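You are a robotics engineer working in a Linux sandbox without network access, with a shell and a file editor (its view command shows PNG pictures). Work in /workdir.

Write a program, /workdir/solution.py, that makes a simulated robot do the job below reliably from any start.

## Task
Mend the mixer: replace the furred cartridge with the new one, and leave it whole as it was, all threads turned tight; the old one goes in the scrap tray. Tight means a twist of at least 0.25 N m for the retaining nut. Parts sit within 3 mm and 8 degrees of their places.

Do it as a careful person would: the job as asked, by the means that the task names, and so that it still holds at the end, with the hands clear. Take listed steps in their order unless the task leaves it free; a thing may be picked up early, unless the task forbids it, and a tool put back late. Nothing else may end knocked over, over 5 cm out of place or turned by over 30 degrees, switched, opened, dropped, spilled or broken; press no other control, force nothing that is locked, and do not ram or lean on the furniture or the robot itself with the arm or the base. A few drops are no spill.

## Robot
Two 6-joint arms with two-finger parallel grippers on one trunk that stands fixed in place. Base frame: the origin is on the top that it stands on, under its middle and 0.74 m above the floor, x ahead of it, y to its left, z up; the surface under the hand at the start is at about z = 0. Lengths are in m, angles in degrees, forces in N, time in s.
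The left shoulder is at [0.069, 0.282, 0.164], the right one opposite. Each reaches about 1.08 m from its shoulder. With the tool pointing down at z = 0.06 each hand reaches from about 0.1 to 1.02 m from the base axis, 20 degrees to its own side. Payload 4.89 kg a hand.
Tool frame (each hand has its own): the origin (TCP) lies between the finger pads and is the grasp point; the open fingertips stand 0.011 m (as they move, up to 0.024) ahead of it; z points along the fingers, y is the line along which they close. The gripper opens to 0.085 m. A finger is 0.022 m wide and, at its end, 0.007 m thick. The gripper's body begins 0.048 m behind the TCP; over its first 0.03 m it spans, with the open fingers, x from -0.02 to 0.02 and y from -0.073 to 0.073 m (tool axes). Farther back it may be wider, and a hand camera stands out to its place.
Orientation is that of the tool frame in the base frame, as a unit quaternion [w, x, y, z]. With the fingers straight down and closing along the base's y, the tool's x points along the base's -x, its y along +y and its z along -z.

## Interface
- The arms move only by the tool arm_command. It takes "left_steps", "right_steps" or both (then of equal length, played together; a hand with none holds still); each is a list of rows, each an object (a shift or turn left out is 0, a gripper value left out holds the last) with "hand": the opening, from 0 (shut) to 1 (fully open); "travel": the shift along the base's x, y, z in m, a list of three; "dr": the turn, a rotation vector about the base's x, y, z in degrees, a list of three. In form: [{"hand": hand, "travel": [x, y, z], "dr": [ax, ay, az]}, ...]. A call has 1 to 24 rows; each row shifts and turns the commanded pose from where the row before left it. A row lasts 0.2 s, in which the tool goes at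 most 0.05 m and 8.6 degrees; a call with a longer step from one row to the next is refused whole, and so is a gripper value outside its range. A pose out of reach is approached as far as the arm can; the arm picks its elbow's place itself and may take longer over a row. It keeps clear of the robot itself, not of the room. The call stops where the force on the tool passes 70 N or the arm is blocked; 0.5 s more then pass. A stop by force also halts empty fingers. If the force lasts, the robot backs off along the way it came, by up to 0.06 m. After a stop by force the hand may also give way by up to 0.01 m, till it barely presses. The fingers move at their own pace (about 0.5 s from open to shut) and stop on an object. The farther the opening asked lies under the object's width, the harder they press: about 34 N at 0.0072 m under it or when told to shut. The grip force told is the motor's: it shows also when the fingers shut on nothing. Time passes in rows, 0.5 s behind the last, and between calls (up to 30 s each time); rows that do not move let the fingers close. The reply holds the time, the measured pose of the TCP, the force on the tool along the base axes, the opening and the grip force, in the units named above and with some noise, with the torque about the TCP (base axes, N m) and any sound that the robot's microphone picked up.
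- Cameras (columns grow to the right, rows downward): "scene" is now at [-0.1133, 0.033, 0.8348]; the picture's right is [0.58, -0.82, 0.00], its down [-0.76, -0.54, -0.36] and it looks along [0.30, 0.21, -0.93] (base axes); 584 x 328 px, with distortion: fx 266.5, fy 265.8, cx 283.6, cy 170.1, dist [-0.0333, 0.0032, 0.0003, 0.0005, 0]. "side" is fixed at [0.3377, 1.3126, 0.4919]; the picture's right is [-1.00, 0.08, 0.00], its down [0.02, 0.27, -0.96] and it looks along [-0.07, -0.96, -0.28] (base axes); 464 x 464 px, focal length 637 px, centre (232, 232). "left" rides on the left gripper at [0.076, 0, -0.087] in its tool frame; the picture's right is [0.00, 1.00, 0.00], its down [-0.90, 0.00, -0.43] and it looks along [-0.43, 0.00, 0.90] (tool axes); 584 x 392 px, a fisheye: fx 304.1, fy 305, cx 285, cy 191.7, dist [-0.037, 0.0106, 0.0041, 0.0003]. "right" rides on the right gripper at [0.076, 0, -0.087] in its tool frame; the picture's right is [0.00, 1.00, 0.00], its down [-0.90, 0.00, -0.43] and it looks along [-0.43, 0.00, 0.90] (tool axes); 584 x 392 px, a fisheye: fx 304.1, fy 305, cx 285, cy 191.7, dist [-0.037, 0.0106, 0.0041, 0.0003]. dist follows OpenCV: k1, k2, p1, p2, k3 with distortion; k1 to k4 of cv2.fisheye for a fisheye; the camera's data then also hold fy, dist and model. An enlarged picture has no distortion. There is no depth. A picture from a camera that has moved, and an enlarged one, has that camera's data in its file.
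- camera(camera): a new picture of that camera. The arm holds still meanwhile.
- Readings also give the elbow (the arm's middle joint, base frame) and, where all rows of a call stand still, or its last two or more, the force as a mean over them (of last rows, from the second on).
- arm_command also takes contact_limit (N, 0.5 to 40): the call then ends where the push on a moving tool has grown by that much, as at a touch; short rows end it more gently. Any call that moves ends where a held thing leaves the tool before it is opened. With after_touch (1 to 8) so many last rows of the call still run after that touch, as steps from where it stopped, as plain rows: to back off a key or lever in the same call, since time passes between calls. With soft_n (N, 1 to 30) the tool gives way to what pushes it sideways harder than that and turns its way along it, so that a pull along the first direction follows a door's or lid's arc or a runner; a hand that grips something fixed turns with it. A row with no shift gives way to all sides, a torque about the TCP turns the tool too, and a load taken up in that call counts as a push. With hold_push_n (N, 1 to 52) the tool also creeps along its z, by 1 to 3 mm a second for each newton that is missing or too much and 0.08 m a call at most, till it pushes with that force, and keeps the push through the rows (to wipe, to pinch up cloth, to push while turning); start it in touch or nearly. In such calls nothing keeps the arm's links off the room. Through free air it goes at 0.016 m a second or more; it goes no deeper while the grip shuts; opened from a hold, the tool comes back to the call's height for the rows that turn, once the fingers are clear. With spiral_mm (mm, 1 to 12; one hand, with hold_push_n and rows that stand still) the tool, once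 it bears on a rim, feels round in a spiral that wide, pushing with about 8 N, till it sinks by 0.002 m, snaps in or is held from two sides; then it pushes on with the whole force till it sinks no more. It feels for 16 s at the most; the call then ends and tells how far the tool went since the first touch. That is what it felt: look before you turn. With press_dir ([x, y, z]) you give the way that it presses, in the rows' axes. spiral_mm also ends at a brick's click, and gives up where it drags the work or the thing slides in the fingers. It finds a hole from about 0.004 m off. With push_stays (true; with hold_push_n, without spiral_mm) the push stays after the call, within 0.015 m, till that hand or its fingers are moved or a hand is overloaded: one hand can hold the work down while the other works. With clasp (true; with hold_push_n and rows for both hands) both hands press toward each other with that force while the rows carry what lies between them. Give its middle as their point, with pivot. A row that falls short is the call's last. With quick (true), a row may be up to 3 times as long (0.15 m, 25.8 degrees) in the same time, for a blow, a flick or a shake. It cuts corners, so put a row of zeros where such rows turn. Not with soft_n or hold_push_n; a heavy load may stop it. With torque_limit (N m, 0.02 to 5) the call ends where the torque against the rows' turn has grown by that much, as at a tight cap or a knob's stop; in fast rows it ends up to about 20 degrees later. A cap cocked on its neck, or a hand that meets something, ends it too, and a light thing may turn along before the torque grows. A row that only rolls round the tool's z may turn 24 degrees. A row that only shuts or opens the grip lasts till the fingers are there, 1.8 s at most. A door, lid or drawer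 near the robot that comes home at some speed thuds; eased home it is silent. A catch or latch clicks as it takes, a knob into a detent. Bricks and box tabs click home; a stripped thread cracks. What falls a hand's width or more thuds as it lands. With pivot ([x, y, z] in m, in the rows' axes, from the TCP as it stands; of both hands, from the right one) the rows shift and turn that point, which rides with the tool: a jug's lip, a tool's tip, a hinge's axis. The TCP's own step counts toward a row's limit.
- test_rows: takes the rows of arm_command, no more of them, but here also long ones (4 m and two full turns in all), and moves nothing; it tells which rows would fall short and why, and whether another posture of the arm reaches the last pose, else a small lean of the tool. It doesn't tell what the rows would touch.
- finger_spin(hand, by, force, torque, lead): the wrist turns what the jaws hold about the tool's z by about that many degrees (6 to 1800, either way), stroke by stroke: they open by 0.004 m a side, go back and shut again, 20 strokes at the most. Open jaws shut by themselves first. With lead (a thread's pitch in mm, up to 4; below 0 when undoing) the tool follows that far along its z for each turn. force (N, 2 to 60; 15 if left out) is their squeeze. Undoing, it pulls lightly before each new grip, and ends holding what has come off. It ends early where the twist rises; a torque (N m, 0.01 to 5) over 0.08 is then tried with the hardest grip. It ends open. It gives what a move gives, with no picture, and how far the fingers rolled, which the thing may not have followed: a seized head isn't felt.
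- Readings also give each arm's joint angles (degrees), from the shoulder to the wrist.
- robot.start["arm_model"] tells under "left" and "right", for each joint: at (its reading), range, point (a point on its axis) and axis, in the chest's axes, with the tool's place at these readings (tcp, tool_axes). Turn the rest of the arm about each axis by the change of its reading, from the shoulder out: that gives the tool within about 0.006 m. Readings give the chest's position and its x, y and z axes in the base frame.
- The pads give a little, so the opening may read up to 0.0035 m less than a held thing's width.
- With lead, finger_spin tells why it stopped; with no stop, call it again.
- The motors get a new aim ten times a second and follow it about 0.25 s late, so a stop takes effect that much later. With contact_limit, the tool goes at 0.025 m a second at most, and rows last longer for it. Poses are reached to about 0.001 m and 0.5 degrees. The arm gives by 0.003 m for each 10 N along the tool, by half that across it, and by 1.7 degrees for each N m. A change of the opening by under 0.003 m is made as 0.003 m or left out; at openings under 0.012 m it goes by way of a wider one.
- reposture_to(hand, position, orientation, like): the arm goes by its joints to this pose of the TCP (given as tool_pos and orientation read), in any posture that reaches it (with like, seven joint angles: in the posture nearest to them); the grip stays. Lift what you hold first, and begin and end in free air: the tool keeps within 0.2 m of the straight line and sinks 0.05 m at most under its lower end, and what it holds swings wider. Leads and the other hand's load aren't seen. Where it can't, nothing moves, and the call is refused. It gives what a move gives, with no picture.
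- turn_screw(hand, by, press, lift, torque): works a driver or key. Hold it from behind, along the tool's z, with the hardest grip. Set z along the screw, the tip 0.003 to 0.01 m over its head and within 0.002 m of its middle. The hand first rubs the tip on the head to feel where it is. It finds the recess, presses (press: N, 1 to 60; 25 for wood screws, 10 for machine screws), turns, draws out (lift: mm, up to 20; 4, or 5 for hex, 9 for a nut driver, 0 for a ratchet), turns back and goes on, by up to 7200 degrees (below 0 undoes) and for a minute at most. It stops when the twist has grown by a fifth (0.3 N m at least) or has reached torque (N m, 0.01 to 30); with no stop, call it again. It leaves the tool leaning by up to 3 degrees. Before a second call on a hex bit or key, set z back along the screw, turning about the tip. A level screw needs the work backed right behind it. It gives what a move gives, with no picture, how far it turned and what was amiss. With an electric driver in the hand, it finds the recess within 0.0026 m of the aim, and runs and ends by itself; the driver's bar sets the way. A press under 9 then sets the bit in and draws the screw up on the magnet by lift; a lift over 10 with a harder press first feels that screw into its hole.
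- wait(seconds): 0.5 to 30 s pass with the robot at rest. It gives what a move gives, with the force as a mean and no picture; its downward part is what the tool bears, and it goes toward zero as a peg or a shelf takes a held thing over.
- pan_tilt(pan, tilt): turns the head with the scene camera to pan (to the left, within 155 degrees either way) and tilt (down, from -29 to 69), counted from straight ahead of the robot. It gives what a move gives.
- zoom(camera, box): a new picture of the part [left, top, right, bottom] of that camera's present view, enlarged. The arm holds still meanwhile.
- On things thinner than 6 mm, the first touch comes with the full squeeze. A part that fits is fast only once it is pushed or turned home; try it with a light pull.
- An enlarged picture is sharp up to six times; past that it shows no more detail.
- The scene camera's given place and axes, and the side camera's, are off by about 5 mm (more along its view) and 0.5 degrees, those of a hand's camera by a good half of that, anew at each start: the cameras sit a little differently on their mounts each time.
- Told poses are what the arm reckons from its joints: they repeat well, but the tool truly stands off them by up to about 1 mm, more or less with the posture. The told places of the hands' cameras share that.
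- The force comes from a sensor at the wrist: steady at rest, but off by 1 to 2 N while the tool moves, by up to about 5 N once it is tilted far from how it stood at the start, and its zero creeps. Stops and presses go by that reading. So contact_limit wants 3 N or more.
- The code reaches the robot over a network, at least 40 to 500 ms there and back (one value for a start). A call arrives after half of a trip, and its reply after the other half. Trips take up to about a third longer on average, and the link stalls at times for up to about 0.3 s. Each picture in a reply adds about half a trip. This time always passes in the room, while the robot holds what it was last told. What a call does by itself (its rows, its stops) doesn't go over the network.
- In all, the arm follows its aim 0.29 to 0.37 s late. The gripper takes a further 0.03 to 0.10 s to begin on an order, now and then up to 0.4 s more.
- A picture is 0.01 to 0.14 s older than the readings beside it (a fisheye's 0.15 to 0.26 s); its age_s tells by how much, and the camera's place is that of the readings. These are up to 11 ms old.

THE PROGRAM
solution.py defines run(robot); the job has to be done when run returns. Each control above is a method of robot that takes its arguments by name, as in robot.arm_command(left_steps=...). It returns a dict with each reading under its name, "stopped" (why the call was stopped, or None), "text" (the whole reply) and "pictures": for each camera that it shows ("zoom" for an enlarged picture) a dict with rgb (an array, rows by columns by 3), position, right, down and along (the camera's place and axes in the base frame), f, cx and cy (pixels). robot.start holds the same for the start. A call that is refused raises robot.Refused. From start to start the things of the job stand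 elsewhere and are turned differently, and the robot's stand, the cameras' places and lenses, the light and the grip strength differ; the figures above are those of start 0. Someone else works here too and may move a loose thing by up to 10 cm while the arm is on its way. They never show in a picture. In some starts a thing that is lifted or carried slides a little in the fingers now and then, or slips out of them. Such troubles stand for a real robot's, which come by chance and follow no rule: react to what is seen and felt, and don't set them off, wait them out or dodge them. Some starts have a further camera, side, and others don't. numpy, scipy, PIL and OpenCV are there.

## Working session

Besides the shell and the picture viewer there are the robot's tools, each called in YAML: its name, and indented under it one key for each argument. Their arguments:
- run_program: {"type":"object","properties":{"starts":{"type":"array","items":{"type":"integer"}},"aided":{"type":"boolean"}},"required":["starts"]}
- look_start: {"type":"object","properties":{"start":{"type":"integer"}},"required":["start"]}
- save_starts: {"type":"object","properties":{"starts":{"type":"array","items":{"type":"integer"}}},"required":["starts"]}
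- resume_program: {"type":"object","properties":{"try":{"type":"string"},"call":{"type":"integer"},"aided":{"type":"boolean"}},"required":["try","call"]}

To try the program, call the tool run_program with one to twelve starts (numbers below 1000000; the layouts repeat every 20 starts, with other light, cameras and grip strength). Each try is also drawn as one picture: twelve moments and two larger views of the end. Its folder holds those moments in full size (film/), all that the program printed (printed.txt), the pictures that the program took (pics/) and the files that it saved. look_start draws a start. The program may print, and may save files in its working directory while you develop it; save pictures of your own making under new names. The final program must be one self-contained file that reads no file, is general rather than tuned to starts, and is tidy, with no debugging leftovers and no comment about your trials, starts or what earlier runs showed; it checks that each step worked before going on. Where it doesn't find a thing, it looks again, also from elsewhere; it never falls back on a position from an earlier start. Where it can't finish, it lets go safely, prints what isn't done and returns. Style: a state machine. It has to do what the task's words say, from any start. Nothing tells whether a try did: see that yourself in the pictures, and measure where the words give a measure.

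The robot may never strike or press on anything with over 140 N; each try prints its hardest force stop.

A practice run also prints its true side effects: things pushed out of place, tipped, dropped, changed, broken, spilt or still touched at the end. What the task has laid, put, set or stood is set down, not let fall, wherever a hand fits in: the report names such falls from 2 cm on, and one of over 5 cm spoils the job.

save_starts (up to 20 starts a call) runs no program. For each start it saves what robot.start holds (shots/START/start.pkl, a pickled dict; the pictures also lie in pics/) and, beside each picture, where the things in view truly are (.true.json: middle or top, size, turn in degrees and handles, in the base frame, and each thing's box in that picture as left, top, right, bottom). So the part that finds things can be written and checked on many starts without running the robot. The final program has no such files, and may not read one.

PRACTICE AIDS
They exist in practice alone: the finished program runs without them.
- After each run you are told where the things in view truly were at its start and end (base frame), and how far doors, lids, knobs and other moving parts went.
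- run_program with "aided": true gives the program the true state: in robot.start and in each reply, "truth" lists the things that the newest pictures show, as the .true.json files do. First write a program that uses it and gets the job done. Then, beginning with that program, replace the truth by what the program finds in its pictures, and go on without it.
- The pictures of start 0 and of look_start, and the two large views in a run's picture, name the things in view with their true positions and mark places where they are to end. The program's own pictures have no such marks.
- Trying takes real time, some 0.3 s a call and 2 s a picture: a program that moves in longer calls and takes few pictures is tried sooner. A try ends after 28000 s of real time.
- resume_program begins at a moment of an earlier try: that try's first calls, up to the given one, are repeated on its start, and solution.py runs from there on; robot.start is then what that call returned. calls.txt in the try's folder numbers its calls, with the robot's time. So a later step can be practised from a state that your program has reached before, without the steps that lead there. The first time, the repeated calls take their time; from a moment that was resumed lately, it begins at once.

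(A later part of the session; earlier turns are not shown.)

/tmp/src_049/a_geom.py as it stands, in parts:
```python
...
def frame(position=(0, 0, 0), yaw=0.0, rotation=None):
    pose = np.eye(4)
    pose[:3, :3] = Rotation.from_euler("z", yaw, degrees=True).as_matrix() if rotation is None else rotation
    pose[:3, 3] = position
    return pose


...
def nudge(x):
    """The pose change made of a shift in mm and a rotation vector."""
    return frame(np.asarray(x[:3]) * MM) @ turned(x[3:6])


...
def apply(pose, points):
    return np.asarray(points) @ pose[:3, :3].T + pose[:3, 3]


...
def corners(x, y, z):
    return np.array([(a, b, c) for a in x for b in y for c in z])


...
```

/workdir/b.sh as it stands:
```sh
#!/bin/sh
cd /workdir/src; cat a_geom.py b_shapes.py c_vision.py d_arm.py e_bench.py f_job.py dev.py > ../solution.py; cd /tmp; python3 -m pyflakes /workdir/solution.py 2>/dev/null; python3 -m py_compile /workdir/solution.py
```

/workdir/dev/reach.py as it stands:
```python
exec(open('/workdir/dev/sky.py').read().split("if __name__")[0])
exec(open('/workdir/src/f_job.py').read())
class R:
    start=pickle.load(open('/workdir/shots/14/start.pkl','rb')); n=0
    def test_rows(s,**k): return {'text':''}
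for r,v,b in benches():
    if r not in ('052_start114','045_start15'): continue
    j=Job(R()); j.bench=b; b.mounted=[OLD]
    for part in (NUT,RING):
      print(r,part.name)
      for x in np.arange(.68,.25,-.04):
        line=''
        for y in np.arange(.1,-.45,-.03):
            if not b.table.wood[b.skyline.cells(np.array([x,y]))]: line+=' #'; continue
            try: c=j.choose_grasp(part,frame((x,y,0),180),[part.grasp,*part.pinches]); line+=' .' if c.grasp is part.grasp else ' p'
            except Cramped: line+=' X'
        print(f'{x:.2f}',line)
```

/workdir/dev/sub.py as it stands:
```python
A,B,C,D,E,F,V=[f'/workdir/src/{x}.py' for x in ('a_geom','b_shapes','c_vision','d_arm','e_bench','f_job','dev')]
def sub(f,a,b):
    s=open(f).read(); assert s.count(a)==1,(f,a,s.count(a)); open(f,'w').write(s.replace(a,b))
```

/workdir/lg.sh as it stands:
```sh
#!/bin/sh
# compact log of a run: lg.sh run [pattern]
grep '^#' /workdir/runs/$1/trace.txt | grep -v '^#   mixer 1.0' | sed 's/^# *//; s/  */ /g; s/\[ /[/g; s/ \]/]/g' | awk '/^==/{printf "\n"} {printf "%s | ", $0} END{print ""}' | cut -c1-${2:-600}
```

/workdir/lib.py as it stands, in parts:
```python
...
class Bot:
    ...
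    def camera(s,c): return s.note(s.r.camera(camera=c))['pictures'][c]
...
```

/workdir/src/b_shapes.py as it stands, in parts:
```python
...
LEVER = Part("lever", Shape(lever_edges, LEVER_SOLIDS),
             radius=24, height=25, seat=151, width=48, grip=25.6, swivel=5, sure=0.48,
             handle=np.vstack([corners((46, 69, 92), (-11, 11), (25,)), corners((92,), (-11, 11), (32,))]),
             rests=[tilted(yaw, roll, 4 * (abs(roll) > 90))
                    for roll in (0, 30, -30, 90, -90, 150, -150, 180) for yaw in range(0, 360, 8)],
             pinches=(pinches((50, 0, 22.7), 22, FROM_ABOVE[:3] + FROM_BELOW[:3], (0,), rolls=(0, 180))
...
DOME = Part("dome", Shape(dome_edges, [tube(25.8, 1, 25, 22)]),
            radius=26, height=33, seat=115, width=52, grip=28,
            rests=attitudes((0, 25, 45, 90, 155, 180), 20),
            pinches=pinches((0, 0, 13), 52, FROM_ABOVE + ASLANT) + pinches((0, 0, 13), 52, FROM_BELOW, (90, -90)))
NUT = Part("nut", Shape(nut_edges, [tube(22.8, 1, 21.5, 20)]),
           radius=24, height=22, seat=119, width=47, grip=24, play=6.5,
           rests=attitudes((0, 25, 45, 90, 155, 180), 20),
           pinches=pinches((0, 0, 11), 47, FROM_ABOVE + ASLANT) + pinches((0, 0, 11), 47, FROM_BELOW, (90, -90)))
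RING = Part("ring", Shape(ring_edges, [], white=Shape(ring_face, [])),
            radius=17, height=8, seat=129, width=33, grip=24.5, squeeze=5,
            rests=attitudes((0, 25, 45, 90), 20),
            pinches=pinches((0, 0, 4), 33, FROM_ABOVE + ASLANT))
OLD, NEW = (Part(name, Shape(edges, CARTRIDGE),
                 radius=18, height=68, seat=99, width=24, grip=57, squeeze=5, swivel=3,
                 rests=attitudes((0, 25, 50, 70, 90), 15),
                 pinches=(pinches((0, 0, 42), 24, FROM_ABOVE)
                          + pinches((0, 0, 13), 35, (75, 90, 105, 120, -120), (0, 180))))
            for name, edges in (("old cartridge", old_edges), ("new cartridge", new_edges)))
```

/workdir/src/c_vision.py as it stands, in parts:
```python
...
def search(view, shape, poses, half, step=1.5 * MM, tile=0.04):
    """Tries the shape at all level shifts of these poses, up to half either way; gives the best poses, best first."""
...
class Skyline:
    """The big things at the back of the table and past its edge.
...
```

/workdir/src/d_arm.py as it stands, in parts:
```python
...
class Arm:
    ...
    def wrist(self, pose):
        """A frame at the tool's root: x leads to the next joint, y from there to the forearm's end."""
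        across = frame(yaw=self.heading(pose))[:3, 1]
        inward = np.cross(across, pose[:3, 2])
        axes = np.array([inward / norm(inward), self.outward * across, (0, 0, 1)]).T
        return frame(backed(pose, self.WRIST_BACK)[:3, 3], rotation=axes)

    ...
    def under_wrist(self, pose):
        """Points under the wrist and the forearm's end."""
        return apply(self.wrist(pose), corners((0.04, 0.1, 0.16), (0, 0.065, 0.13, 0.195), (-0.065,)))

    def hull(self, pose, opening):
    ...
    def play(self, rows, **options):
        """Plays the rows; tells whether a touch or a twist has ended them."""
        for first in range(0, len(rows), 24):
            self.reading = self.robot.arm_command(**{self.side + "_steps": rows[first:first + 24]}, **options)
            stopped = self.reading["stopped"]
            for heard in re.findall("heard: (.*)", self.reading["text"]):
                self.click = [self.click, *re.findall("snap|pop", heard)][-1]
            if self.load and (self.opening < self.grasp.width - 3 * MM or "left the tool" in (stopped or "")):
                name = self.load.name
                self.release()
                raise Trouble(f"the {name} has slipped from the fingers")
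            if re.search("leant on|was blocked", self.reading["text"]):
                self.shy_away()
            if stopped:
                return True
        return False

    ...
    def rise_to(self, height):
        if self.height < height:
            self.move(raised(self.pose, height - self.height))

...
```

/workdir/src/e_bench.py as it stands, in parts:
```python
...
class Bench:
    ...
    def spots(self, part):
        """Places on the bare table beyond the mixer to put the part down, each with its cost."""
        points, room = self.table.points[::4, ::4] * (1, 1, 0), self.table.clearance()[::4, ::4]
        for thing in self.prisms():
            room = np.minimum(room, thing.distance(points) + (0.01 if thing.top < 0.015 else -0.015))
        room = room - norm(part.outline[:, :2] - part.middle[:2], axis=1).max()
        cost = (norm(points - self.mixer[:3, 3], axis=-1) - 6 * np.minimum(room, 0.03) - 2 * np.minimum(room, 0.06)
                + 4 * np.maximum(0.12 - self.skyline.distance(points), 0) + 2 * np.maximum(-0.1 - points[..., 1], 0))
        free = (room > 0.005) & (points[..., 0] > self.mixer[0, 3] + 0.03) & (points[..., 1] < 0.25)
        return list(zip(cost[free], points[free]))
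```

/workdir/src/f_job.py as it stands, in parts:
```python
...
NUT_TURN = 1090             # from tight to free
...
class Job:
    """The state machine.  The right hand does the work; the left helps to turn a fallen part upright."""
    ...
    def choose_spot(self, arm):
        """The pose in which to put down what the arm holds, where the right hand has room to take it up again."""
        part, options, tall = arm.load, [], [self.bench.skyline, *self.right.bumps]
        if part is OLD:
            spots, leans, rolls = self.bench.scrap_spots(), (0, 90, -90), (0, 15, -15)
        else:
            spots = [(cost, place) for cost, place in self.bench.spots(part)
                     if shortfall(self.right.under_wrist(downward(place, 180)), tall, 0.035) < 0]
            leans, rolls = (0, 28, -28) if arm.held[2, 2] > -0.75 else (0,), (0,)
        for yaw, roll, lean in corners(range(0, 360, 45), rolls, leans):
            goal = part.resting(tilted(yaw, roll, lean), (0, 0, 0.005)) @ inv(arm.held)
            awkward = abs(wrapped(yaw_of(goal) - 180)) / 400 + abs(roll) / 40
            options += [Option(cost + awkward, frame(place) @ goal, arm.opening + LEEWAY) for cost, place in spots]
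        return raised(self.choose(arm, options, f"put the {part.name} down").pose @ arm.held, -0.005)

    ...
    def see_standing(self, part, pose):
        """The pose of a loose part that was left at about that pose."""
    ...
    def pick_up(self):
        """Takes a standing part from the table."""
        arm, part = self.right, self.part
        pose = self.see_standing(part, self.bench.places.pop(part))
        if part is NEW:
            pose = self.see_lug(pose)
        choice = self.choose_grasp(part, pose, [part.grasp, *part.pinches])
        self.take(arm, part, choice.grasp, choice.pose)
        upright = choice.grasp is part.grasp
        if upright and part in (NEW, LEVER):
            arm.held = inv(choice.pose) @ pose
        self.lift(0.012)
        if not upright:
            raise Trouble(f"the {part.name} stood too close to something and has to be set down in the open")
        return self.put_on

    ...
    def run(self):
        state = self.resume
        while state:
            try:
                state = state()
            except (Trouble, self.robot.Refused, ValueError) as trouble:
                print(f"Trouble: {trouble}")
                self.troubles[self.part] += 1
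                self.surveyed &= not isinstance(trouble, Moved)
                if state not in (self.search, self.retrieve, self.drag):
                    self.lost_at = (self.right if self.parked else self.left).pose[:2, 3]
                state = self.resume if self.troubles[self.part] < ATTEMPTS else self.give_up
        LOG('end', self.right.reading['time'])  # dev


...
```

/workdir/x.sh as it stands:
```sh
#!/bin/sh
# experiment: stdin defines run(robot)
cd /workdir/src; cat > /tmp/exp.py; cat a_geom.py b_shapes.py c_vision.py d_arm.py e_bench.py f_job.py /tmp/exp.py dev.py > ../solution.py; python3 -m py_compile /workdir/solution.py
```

View /workdir/v/spots.png

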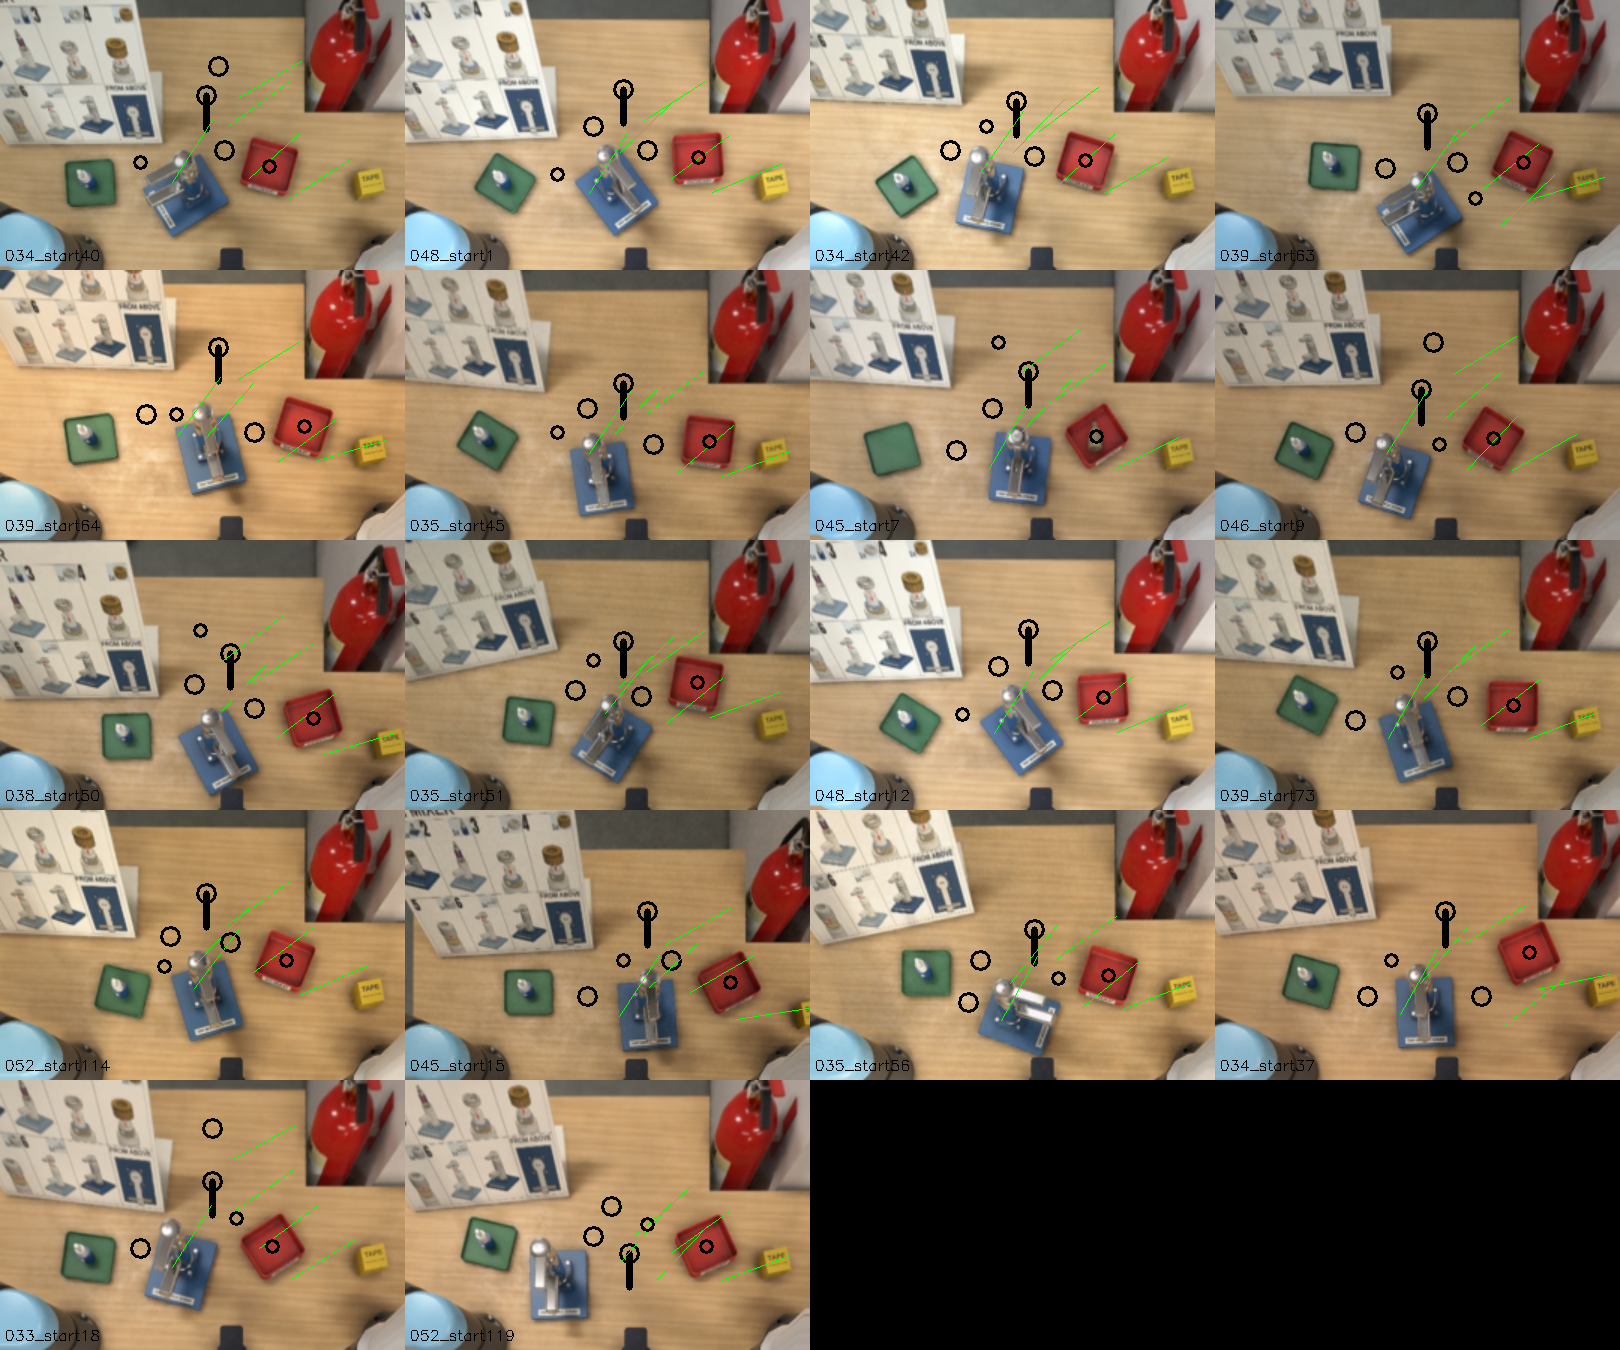

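```bash
cd /workdir && python3 - <<'E'
exec(open('dev/sub.py').read())
sub(D,'''re.search("leant on|was blocked", self.reading["text"])''','''re.search(f"{self.side} [a-z ]+ leant on|on something outside", self.reading["text"])''')
E
cat > /tmp/e1.py <<'E'
def run(robot):
    r = robot.camera(camera='left'); r2 = robot.camera(camera='right')
    robot.start = {**robot.start, **r2, 'pictures': {**r['pictures'], **r2['pictures']}}
    j = Job(robot); b = j.bench
    j.parked = j.calibrated = True
    j.right.mount = j.right.mount @ nudge((-0.5, 1.3, -3.8, -0.32, 0.19, 0.11)); j.head_error = frame((0.0003, -0.0068, 0))
    j.steps = j.steps[7:]; j.nut_open = NUT_TURN
    b.mounted = [NEW, RING]
    b.places = {NUT: frame((0.52, -0.092, 0), 180), DOME: frame((0.496, 0.132, 0), 171), LEVER: frame((0.521, 0.021, 0), 180), OLD: frame((0.346, -0.139, 0.004), 180)}
    j.right.rise_to(0.3)
    if _NOWALL: Skyline.WALL = 0
    j.run()
E
{ echo "_NOWALL=False"; cat /tmp/e1.py; } | ./x.sh
```

```text
(no output)
```

resume_program:
  try: "runs/051_start114"
  call: 265
  aided: true

```text
start 114: the program ran to its end; ended at 681 s after 131 calls; force stops 0; side effects: none; picture: runs/054_start114/film.png
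truly, at the start (base frame, m): guest room mixer middle [0.243, 0.064, 0.064], turned -73.0 degrees; new cartridge middle [0.27, 0.292, 0.038], turned -104.0 degrees; dome cover middle [0.266, 0.071, 0.131], turned -73.0 degrees; tap lever middle [0.233, 0.061, 0.167], turned -73.0 degrees; scrap top [0.347, -0.141, 0.004], turned -111.0 degrees; plant bay light switch middle [0.46, -0.455, 0.344], turned to 18.0 degrees (shut 0.0, open 18.0); mixer leaflet middle [0.52, 0.464, 0.133], turned -92.0 degrees; scrap tray middle [0.347, -0.141, 0.015], turned -111.0 degrees
truly, at the end (base frame, m): guest room mixer middle [0.243, 0.063, 0.064], turned -74.0 degrees; retaining nut middle [0.266, 0.07, 0.13], turned 159.0 degrees; dome cover middle [0.266, 0.07, 0.131], turned -74.0 degrees; tap lever middle [0.234, 0.061, 0.167], turned -74.0 degrees; furred cartridge middle [0.346, -0.139, 0.038], turned -90.0 degrees; scrap top [0.347, -0.141, 0.004], turned -111.0 degrees; scrap tray middle [0.347, -0.141, 0.015], turned -111.0 degrees; plant bay light switch middle [0.46, -0.455, 0.344], turned to 18.0 degrees (shut 0.0, open 18.0); tape carton middle [0.26, -0.36, 0.021], turned -79.0 degrees
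truly, parts that move: plant bay light switch turns from 0 (shut) to 18 (open) degrees: 18 at the start, 18 to 18 on the way, 18 at the end
Trouble: the nut stood too close to something and has to be set down in the open
The mixer is mended.
```

```bash
cd /workdir && ./lg.sh 054_start114 700; grep -c "leant" runs/054_start114/trace.txt; { echo "_NOWALL=True"; cat /tmp/e1.py; } | ./x.sh
```

```text
== nut on 493.2 call 3 | survey [0.79 0.83 0.83 0.97] [0.269 0.071] -163 | 
== nut on 494.8 call 7 | loose 0.84 [520.8 -94.1 0.] 180.0 | Trouble: the nut stood too close to something and has to be set down in the open | 
== nut on 511.1 call 15 | held 0.9 [1.43 0.7 0.92] [1.2 -5.2 0.1] | laid [0.392 0.148 -0.] [0.9 0.2 2.3] -180 | 
== nut on 523.0 call 22 | loose 0.88 [393.8 148.6 0.] 180.0 | held 0.91 [0.06 0.58 0.24] [0.6 -0.2 0.] | seat [-0. 0.2 4.9] 0.4 | seated 0.93 [0.05 -0.02 4.75] [0.1 -0.3 0.] | screwed 802 False 0.05 3.1 | screwed 514 False 0.05 1.6 | screwed 225 False 0.03 1.5 | screwed 6 True -0.32 0.3 | tight 0.41 [0.42, 0.5, 0.71] | seated 0.9 [-0.15 -0.12 -0.14] [0.2 -0.3 0.] | 
== dome on 599.8 call 70 | loose 0.9 [497.4 131.1 0.] 171.0 | held 0.96 [0.32 0.38 0.53] [-0.1 -0. -0.] | seat [-0.1 0.1 2.1] 1.2 | seated 0.89 [-0.13 -0.05 1.21] [0.4 -0.1 0.] | touch 1.4 1.0 | pressed ['snap'] 18.6 0.4 [-0.1 -1.3] | seated 0.9 [-0.22 0.17 0.26] [0.2 -0.2 0.] | 
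== lever on 636.6 call 97 | loose 0.76 [522.5 20. 0.] 179.4 | mixer 0.89 [0.07 0.09 0.11] 0.01 | held 0.97 [0.29 0.47 0.26] [0.3 0.3 0.7] | seat [0.3 0.4 1.9] 0.5 | mixer 0.99 [-0.25 -0.21 0.23] -0.0 | seated 0.92 [-0.28 0.04 1.66] [-0.1 0.2 0.7] | touch 1.8 1.1 | pressed ['snap'] 38.8 0.5 [-2.2 -1.9] | mixer 0.99 [-0.05 0.05 0.36] 0.0 | seated 0.94 [-0.15 0.07 0.41] [-0.1 0.1 0.7] | 
== old cartridge end 675.5 call 127 | scrap 0.9 [0.348 -0.144] [0.36 -0.144] | finish 0.9 [348.1 -140.2 4.7] | The mixer is mended. | end 680.9 | 
0
```

resume_program:
  try: "runs/051_start114"
  call: 265
  aided: true

```text
start 114: the program ran to its end; ended at 4021 s after 796 calls; force stops 0; side effects: none; picture: runs/055_start114/film.png
truly, at the start (base frame, m): guest room mixer middle [0.243, 0.064, 0.064], turned -73.0 degrees; new cartridge middle [0.27, 0.292, 0.038], turned -104.0 degrees; dome cover middle [0.266, 0.071, 0.131], turned -73.0 degrees; tap lever middle [0.233, 0.061, 0.167], turned -73.0 degrees; scrap top [0.347, -0.141, 0.004], turned -111.0 degrees; plant bay light switch middle [0.46, -0.455, 0.344], turned to 18.0 degrees (shut 0.0, open 18.0); mixer leaflet middle [0.52, 0.464, 0.133], turned -92.0 degrees; scrap tray middle [0.347, -0.141, 0.015], turned -111.0 degrees
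truly, at the end (base frame, m): guest room mixer middle [0.242, 0.063, 0.064], turned -74.0 degrees; new cartridge middle [0.264, 0.069, 0.133], turned -75.0 degrees; retaining nut middle [0.265, 0.07, 0.13], turned -175.0 degrees; dome cover middle [0.265, 0.07, 0.131], turned -74.0 degrees; tap lever middle [0.487, 0.021, 0.016], turned -90.0 degrees; furred cartridge middle [0.346, -0.139, 0.038], turned -90.0 degrees; scrap top [0.347, -0.141, 0.004], turned -111.0 degrees; shampoo miniature middle [0.0, -0.26, 0.009], turned -91.0 degrees; scrap tray middle [0.347, -0.141, 0.015], turned -111.0 degrees; tape carton middle [0.26, -0.36, 0.021], turned -79.0 degrees; spares tray middle [0.271, 0.292, 0.006], turned -104.0 degrees
truly, parts that move: plant bay light switch turns from 0 (shut) to 18 (open) degrees: 18 at the start, 18 to 18 on the way, 18 at the end
Trouble: the right arm has met something
Trouble: the nut stood too close to something and has to be set down in the open
Trouble: the hand finds no way to take the lever
Trouble: the hand finds no way to get at the lever
Trouble: the hand finds no way to get at the lever
Trouble: the hand finds no way to get at the lever
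Trouble: the hand finds no way to get at the lever
Trouble: the hand finds no way to get at the lever
Trouble: the hand finds no way to get at the lever
Trouble: the hand finds no way to get at the lever
Not done: put the lever on
```

```bash
cd /workdir && ./lg.sh 055_start114 700; grep -B2 -A2 "leant" runs/055_start114/trace.txt | cut -c1-200
```

```text
== nut on 493.2 call 3 | survey [0.79 0.83 0.83 0.97] [0.269 0.071] -163 | 
== nut on 494.8 call 7 | loose 0.86 [520.8 -93.3 0.] 180.0 | Trouble: the right arm has met something | 
== nut on 505.6 call 14 | changes [] lost at [0.5226 -0.0915] | lost [0.269 0.071] 0.119 0.42 [234. 104. 159.] lean 92 yaw 106 | lost [0.523 -0.092] 0.002 0.89 [520. -94. 12.] lean 0 yaw -180 | 
== nut on 537.2 call 30 | loose 0.85 [520.9 -93.5 0.] 180.0 | Trouble: the nut stood too close to something and has to be set down in the open | 
== nut on 560.7 call 38 | held 0.9 [2.2 0.67 -0.33] [0.9 -4.5 0.1] | laid [0.392 0.148 -0.] [-0.3 -0.3 2.4] -180 | 
== nut on 576.6 call 46 | loose 0.82 [392.4 147.7 0.] -179.8 | held 0.92 [0.8 0.21 -1.81] [-0.3 -0.2 -0.] | seat [-0.1 0. 4.9] 0.7 | seated 0.93 [-0. -0.05 4.84] [0. -0.2 0.] | screwed 802 False 0.06 0.3 | screwed 514 False 0.06 1.3 | screwed 225 False -0.02 1.7 | screwed 4 True -0.28 2.8 | tight 0.45 [0.37, 0.44, 0.33, 0.65] | seated 0.9 [-0.1 -0.08 0.07] [0.1 -0.2 0.] | 
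== dome on 655.8 call 95 | loose 0.89 [497.4 131.1 0.] 171.0 | held 0.97 [0.4 0.39 0.39] [0. 0.2 -0.] | seat [0.1 -0.1 1.7] 0.5 | seated 0.87 [-0.42 0.21 1.38] [-0.1 -0.2 0.] | touch 1.6 1.3 | pressed ['snap'] 19.6 0.2 [-1.3 -0.7] | seated 0.9 [0.1 0.07 0.44] [0. -0.4 -0.] | 
== lever on 692.4 call 122 | Trouble: the hand finds no way to take the lever | 
== lever on 692.4 call 122 | changes [[0.52, -0.092], [0.512, 0.128], [0.472, 0.12], [0.488, 0.16], [0.496, -0.124], [0.192, 0.0], [0.552, -0.068], [0.496, 0.088], [0.552, -0.116], [0.512, -0.052]] lost at [0.2655 0.0693] | lost [0.266 0.069] 0.151 0.3 [242. 85. 173.] lean 145 yaw -157 | lost [0.192 0.] 0.002 0.46 [178. 26. 32.] lean 158 yaw -73 | lost [0.472 0.12] 0.002 0.13 [472. 97. 25.] lean 0 yaw 88 | lost [0.496 0.088] 0.002 0.28 [490. 39. 20.] lean 0 yaw 152 | lost [0.488 0.16] 0.002 0.14 [529. 183. 14.] lean 174 yaw -107 | lost [0.512 0.128] 0.002 0.17 [531. 84. 26.] lean 140 yaw 86 | lost [0.512 -0.052] 0.002 0.28 [502. -9. 9.] lean 19 yaw -125 | lost [0.496 -0.124] 0.002 0.25 [511.
== lever on 1321.1 call 255 | changes [[0.52, -0.092], [0.512, 0.128], [0.472, 0.12], [0.488, 0.16], [0.484, -0.112], [0.192, 0.0], [0.552, -0.068], [0.496, 0.088], [0.552, -0.116], [0.512, -0.052]] lost at [0.1625 0.0601] | lost [0.192 0.] 0.002 0.46 [178. 25. 34.] lean 155 yaw -72 | lost [0.266 0.069] 0.151 0.31 [242. 85. 175.] lean 146 yaw -157 | lost [0.472 0.12] 0.002 0.15 [479. 70. 34.] lean 34 yaw 38 | lost [0.496 0.088] 0.002 0.24 [489. 41. 21.] lean 5 yaw 154 | lost [0.488 0.16] 0.002 0.15 [468. 146. 44.] lean 149 yaw -95 | lost [0.512 0.128] 0.002 0.17 [536. 88. 33.] lean 154 yaw 77 | lost [0.484 -0.112] 0.002 0.3 [454. -142. 46.] lean 129 yaw 66 | lost [0.512 -0.052] 0.002 0.27 [5
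== lever on 1776.8 call 345 | changes [[0.52, -0.092], [0.512, 0.132], [0.476, 0.112], [0.476, 0.152], [0.496, -0.124], [0.192, 0.0], [0.552, -0.068], [0.512, 0.092], [0.552, -0.116], [0.48, -0.084]] lost at [0.176 0.0272] | lost [0.192 0.] 0.002 0.47 [178. 26. 33.] lean 158 yaw -73 | lost [0.266 0.069] 0.151 0.31 [242. 86. 177.] lean 145 yaw -157 | lost [0.476 0.112] 0.002 0.25 [520. 71. 19.] lean 166 yaw 85 | lost [0.48 -0.084] 0.002 0.17 [439. -111. 43.] lean 87 yaw 77 | lost [0.476 0.152] 0.002 0.15 [510. 183. 9.] lean 175 yaw -96 | lost [0.512 0.092] 0.002 0.24 [506. 56. 25.] lean 0 yaw 121 | lost [0.512 0.132] 0.002 0.14 [534. 89. 31.] lean 150 yaw 78 | lost [0.496 -0.124] 0.002 0.28 [
== lever on 2443.3 call 476 | changes [[0.52, -0.092], [0.512, 0.128], [0.472, 0.12], [0.488, 0.16], [0.496, -0.124], [0.192, 0.0], [0.56, -0.092], [0.496, 0.088], [0.52, -0.052], [0.48, -0.084]] lost at [0.1779 0.0257] | lost [0.192 0.] 0.002 0.43 [178. 25. 33.] lean 157 yaw -73 | lost [0.266 0.069] 0.151 0.31 [241. 82. 165.] lean 150 yaw -157 | lost [0.472 0.12] 0.002 0.16 [471. 86. 20.] lean 0 yaw 88 | lost [0.48 -0.084] 0.002 0.18 [440. -129. 40.] lean 90 yaw -112 | lost [0.496 0.088] 0.002 0.26 [489. 40. 21.] lean 0 yaw 153 | lost [0.488 0.16] 0.002 0.17 [502. 155. 31.] lean 86 yaw -92 | lost [0.512 0.128] 0.002 0.16 [537. 102. 45.] lean 150 yaw 88 | lost [0.52 -0.052] 0.002 0.25 [522. 
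== lever on 2869.4 call 562 | changes [[0.52, -0.092], [0.512, 0.128], [0.472, 0.12], [0.488, 0.16], [0.496, -0.124], [0.192, 0.0], [0.552, -0.068], [0.496, 0.088], [0.552, -0.116], [0.512, -0.052]] lost at [0.163 0.0637] | lost [0.192 0.] 0.002 0.33 [177. 19. 35.] lean 88 yaw -95 | lost [0.266 0.069] 0.151 0.26 [241. 83. 168.] lean 150 yaw -157 | lost [0.472 0.12] 0.002 0.14 [476. 79. 45.] lean 32 yaw 48 | lost [0.496 0.088] 0.002 0.25 [489. 38. 17.] lean 5 yaw 152 | lost [0.488 0.16] 0.002 0.17 [474. 172. 43.] lean 155 yaw -89 | lost [0.512 0.128] 0.002 0.17 [500. 93. 33.] lean 154 yaw 90 | lost [0.512 -0.052] 0.002 0.29 [521. -17. 12.] lean 24 yaw -88 | lost [0.496 -0.124] 0.002 0.26 [509
== lever on 3314.9 call 651 | changes [[0.52, -0.092], [0.512, 0.128], [0.472, 0.12], [0.488, 0.16], [0.484, -0.112], [0.192, 0.0], [0.552, -0.068], [0.496, 0.088], [0.552, -0.116], [0.512, -0.052]] lost at [0.166 0.027] | lost [0.192 0.] 0.002 0.48 [178. 25. 33.] lean 157 yaw -73 | Trouble: the hand finds no way to get at the lever | 
== lever on 3355.9 call 662 | changes [[0.52, -0.092], [0.512, 0.128], [0.472, 0.12], [0.488, 0.16], [0.484, -0.112], [0.188, 0.0], [0.552, -0.068], [0.496, 0.088], [0.552, -0.116], [0.512, -0.052]] lost at [0.1781 0.0252] | lost [0.188 0.] 0.002 0.43 [177. 25. 32.] lean 164 yaw -73 | lost [0.266 0.069] 0.151 0.31 [243. 85. 177.] lean 144 yaw -157 | lost [0.472 0.12] 0.002 0.14 [516. 71. 28.] lean 29 yaw 92 | lost [0.496 0.088] 0.002 0.25 [533. 54. 8.] lean 27 yaw 65 | lost [0.484 -0.112] 0.002 0.21 [517. -154. 36.] lean 95 yaw 78 | lost [0.488 0.16] 0.002 0.13 [492. 206. 40.] lean 59 yaw 177 | lost [0.512 -0.052] 0.002 0.25 [502. -9. 7.] lean 20 yaw -125 | lost [0.512 0.128] 0.002 0.17 [523
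  13 arm_com r n=10 d=[ -0.7   0.1 -45.1] r=[-0.3 -0.1  0.2]  contact_limit=8 -> t=504.0 p=[0.5228, -0.0917, 0.0359] j6=21.9 F=[1.1, 0.0, 0.0] M=[-0.01, 0.14, -0.01] w=0.0629 g=0.1
        STOP stopped in row 10 (right hand): the arm was blocked (forearm on something outside); the commanded pose is now the measured one
        >> the right forearm leant on something, up to 56 N
        >> hardest press of base, trunk or arm so far: 42 N
        >> stops so far: 1
  14 arm_com r n=4 d=[ 0.  0. 80.] r=[0. 0. 0.]   -> t=505.6 p=[0.5226, -0.0915, 0.1154] j6=21.9 F=[0.5, -1.1, -0.1] M=[0.12, 0.06, 0.0] w=0.0629 g=0.0
        >> the right forearm leant on something, up to 13 N
        >> hardest press of base, trunk or arm so far: 42 N
        >> stops so far: 1
```

```bash
cd /workdir && python3 - <<'E'
exec(open('dev/sub.py').read())
sub(D,'''        return apply(self.wrist(pose), corners((0.04, 0.1, 0.16), (0, 0.065, 0.13, 0.195), (-0.065,)))
''','''        section = (0.055, -0.045), (0.1, -0.065), (0.145, -0.045)
        return apply(self.wrist(pose), [(x, y, z) for x, z in section for y in (0, 0.06, 0.12, 0.18)])
''')
sub(F,"tall, 0.035) < 0]","tall, 0.06) < 0]")
sub(F,'''        pose = self.see_standing(part, self.bench.places.pop(part))
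''','''        self.lost_at = self.bench.places[part][:2, 3]
        pose = self.see_standing(part, self.bench.places.pop(part))
''')
sub(F,"if state not in (self.search, self.retrieve, self.drag):","if state not in (self.pick_up, self.search, self.retrieve, self.drag):")
E
sed -i 's/\bline\b/txt/g; s/(NUT,RING)/(LEVER,RING)/' dev/reach.py; python3 dev/spots.py; python3 dev/reach.py
```

```text
034_start40 ['0.51,0.07,180', '0.36,0.02,180', '0.58,0.04,180', '0.28,-0.24,180', '0.32,-0.10,180'] [] 0.3
048_start1 ['0.52,0.04,180', '0.42,0.12,180', '0.30,0.21,180', '0.34,0.15,180', '0.34,-0.16,180'] [] 0.3
034_start42 ['0.49,0.07,180', '0.36,0.24,180', '0.34,0.02,180', '0.42,0.15,180', '0.33,-0.12,180'] [] 0.3
039_start63 ['0.46,0.05,180', '0.31,0.16,180', '0.31,-0.03,180', '0.23,-0.08,180', '0.33,-0.20,180'] [] 0.3
039_start64 ['0.55,0.04,180', '0.38,0.23,180', '0.33,-0.06,180', '0.38,0.15,180', '0.34,-0.19,180'] [] 0.3
035_start45 ['0.46,0.04,180', '0.30,-0.04,180', '0.39,0.13,180', '0.33,0.21,180', '0.30,-0.19,180'] [] 0.4
045_start7 ['0.49,0.04,180', '0.28,0.23,180', '0.39,0.13,180', '0.57,0.12,180', '0.32,-0.14,180'] [] 0.4
046_start9 ['0.44,0.07,180', '0.33,0.24,180', '0.57,0.04,180', '0.30,0.02,180', '0.31,-0.12,180'] [] 0.3
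038_start50 ['0.46,0.00,180', '0.26,-0.08,180', '0.38,0.10,180', '0.50,0.08,180', '0.28,-0.22,180'] [] 0.3
035_start51 ['0.49,0.04,180', '0.36,0.16,180', '0.34,-0.01,180', '0.44,0.12,180', '0.38,-0.16,180'] [] 0.3
048_start12 ['0.52,0.04,180', '0.42,0.12,180', '0.30,0.21,180', '0.34,0.15,180', '0.34,-0.16,180'] [] 0.3
039_start73 ['0.49,0.05,180', '0.34,-0.03,180', '0.28,0.24,180', '0.41,0.13,180', '0.32,-0.18,180'] [] 0.4
052_start114 ['0.54,0.07,180', '0.42,0.16,180', '0.54,0.16,180', '0.34,0.18,180', '0.36,-0.14,180'] [] 0.3
045_start15 ['0.49,-0.03,180', '0.26,0.13,180', '0.36,-0.09,180', '0.36,0.04,180', '0.30,-0.25,180'] [] 0.3
035_start56 ['0.46,0.05,180', '0.36,0.16,180', '0.33,-0.03,180', '0.25,0.20,180', '0.32,-0.18,180'] [] 0.4
034_start37 ['0.49,0.00,180', '0.26,-0.09,180', '0.26,0.21,180', '0.36,0.15,180', '0.38,-0.22,180'] [] 0.4
033_start18 ['0.49,0.05,180', '0.63,0.05,180', '0.31,0.24,180', '0.41,0.12,-135', '0.32,-0.11,180'] [] 0.4
052_start119 ['0.30,0.02,180', '0.42,0.07,180', '0.34,0.12,180', '0.26,0.08,180', '0.32,-0.18,180'] [] 0.4
052_start114 lever
0.68  p p p p p p X X X X # # # # # # # # #
0.64  p . . . . p X X X X # # # # # # # # #
0.60  . . . . . p X X X X # # # # # # # # #
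0.56  . . . . . p p X X X # # # # # # # # #
0.52  . . . . . p p p p X # X # # # # # # #
0.48  . . . . . p X X X X # # # # # # # # #
0.44  . . . . . . . X p X X X p p p p p p p
0.40  . . . . . . . # # # # X p p p p p p p
0.36  # # . p p . # # # # # . . . . . . . .
0.32  X # # # X p # # # # # p . . . . p p p
0.28  # # # # X p . p p # p . . p p # # p p
052_start114 ring
0.68  p p p p p X X X X X # # # # # # # # #
0.64  p . . . . p X X X X # # # # # # # # #
0.60  . . . . . p p p X X # # # # # # # # #
0.56  . . . . . p p p X X # # # # # # # # #
0.52  . . . . . p p p X X # X # # # # # # #
0.48  . . . . . p p p p X # # # # # # # # #
0.44  . . . . . . . p p X . X X X X X X X X
0.40  . . . . . . . # # # # . p p p p p p p
0.36  # # . . . . # # # # # . . . . . . . .
0.32  X # # # . . # # # # # . . . . . p p p
0.28  # # # # p . . . . # . . . p p # # p p
045_start15 lever
0.68  # # # # # # # # # # # # # # # # # # #
0.64  X X p p p p p p p p X X X # # # # # #
0.60  X X p p p p p p p X X X X # # # # # #
0.56  X X . . . . . . . p X X X # # # # # #
0.52  X X . . . . . . . p X p X # # # # # #
0.48  X X . . . . . . . p p p X # X # # # #
0.44  X p p . . . . . . p p p X X # # # # #
0.40  p p . . . . . . . . X . X p X X X X X
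0.36  . . . . . . . . . . . # # # p p p p p
0.32  . . . . # # . p p # # # # # . . p p p
0.28  . X # # X # # X p . # # # # # p p p p
045_start15 ring
0.68  # # # # # # # # # # # # # # # # # # #
0.64  X X X X X X X X X X X X X # # # # # #
0.60  X p p p p p p p p X X X X # # # # # #
0.56  p . . . . . . . . p p X X # # # # # #
0.52  p p . . . . . . . p p p X # # # # # #
0.48  p p . . . . . . . p p p X # X # # # #
0.44  p . . . . . . . . p p p X X # # # # #
0.40  p . . . . . . . . . p . X p X X X X X
0.36  . . . . . . . . . . . # # # X X X X X
0.32  . . . p # # . . . # # # # # . . . X X
0.28  . . # # X # # X . . # # # # # p p p p
```

View /workdir/v/spots.png

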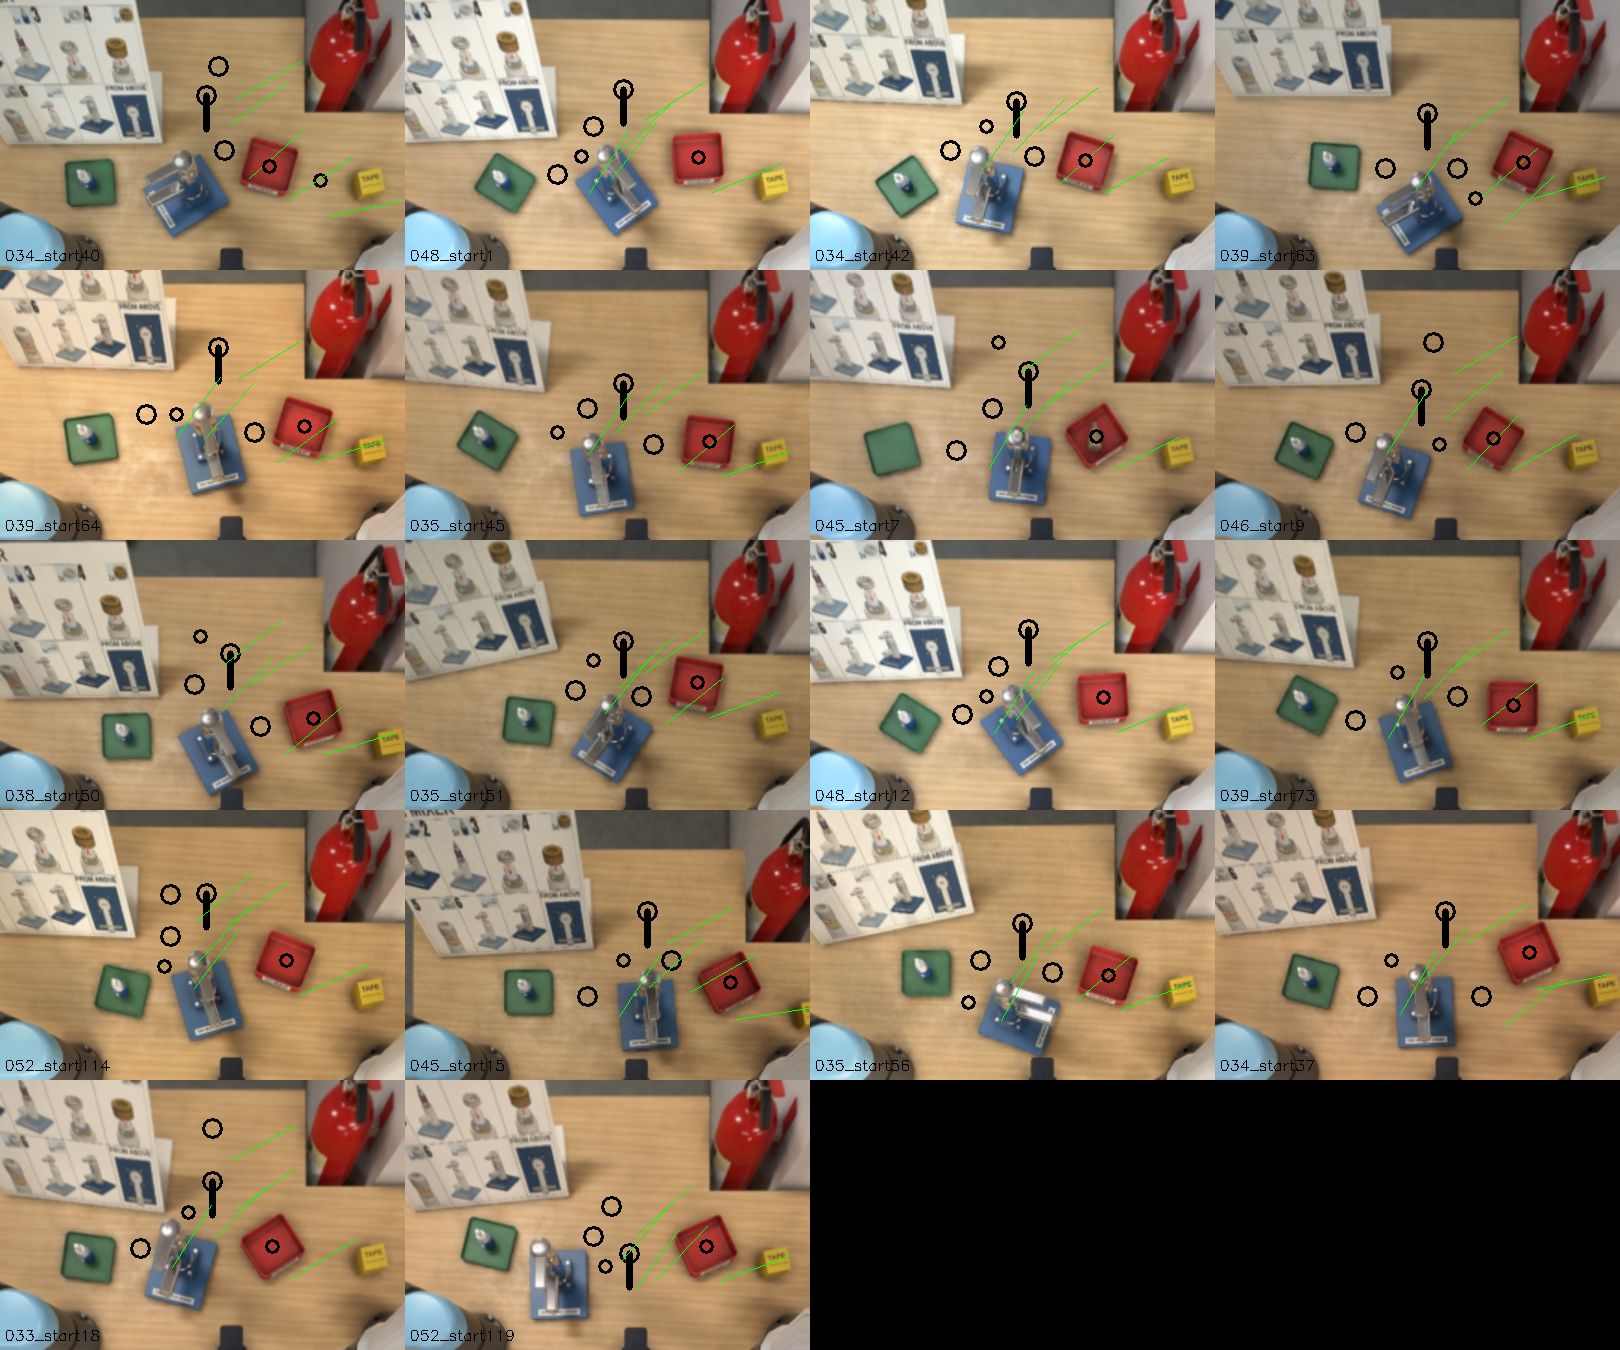

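```bash
cd /workdir && python3 - <<'E'
exec(open('dev/sub.py').read())
sub(F,"tall, 0.06) < 0]","tall, 0.045) < 0]")
sub(E,"- 6 * np.minimum(room, 0.03)","- 9 * np.minimum(room, 0.03)")
E
python3 dev/spots.py; ./b.sh
```

```text
034_start40 ['0.51,0.07,180', '0.36,0.02,180', '0.60,0.02,180', '0.58,0.10,180', '0.32,-0.10,180'] [] 0.4
048_start1 ['0.52,0.04,180', '0.36,-0.03,180', '0.31,0.21,180', '0.42,0.12,180', '0.34,-0.16,180'] [] 0.4
034_start42 ['0.49,0.07,180', '0.39,0.24,180', '0.58,0.02,180', '0.34,0.02,180', '0.33,-0.12,180'] [] 0.4
039_start63 ['0.46,0.05,180', '0.31,0.16,180', '0.33,-0.03,180', '0.23,-0.08,180', '0.33,-0.20,180'] [] 0.4
039_start64 ['0.55,0.02,180', '0.38,0.23,180', '0.34,-0.06,180', '0.39,0.15,180', '0.34,-0.19,180'] [] 0.3
035_start45 ['0.46,0.04,180', '0.30,-0.04,180', '0.39,0.13,180', '0.33,0.21,180', '0.30,-0.19,180'] [] 0.4
045_start7 ['0.49,0.02,180', '0.28,0.23,180', '0.41,0.13,180', '0.50,0.12,180', '0.32,-0.14,180'] [] 0.4
046_start9 ['0.44,0.07,180', '0.34,0.24,180', '0.57,0.02,180', '0.38,0.15,180', '0.31,-0.12,180'] [] 0.4
038_start50 ['0.46,0.00,180', '0.31,-0.06,180', '0.38,0.10,180', '0.54,0.08,180', '0.28,-0.22,180'] [] 0.4
035_start51 ['0.49,0.04,180', '0.36,0.16,180', '0.34,-0.01,180', '0.44,0.12,180', '0.38,-0.16,180'] [] 0.4
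048_start12 ['0.52,0.04,180', '0.36,-0.03,180', '0.31,0.21,180', '0.42,0.12,180', '0.34,-0.16,180'] [] 0.4
039_start73 ['0.49,0.05,180', '0.34,-0.03,180', '0.28,0.24,180', '0.41,0.13,180', '0.32,-0.18,180'] [] 0.5
052_start114 ['0.52,0.02,180', '0.46,0.13,180', '0.58,0.13,180', '0.38,0.18,180', '0.36,-0.14,180'] [] 0.4
045_start15 ['0.49,-0.03,180', '0.26,0.13,180', '0.36,-0.09,180', '0.36,0.04,180', '0.30,-0.25,180'] [] 0.3
035_start56 ['0.44,0.02,180', '0.36,0.16,180', '0.25,0.20,180', '0.31,-0.04,180', '0.32,-0.18,180'] [] 0.5
034_start37 ['0.49,0.00,180', '0.26,-0.09,180', '0.26,0.21,180', '0.36,0.15,180', '0.38,-0.22,180'] [] 0.5
033_start18 ['0.49,0.05,180', '0.63,0.05,180', '0.31,0.24,180', '0.41,-0.01,180', '0.32,-0.11,180'] [] 0.4
052_start119 ['0.30,0.02,180', '0.42,0.07,180', '0.55,0.07,180', '0.34,0.12,180', '0.32,-0.18,180'] [] 0.4
```

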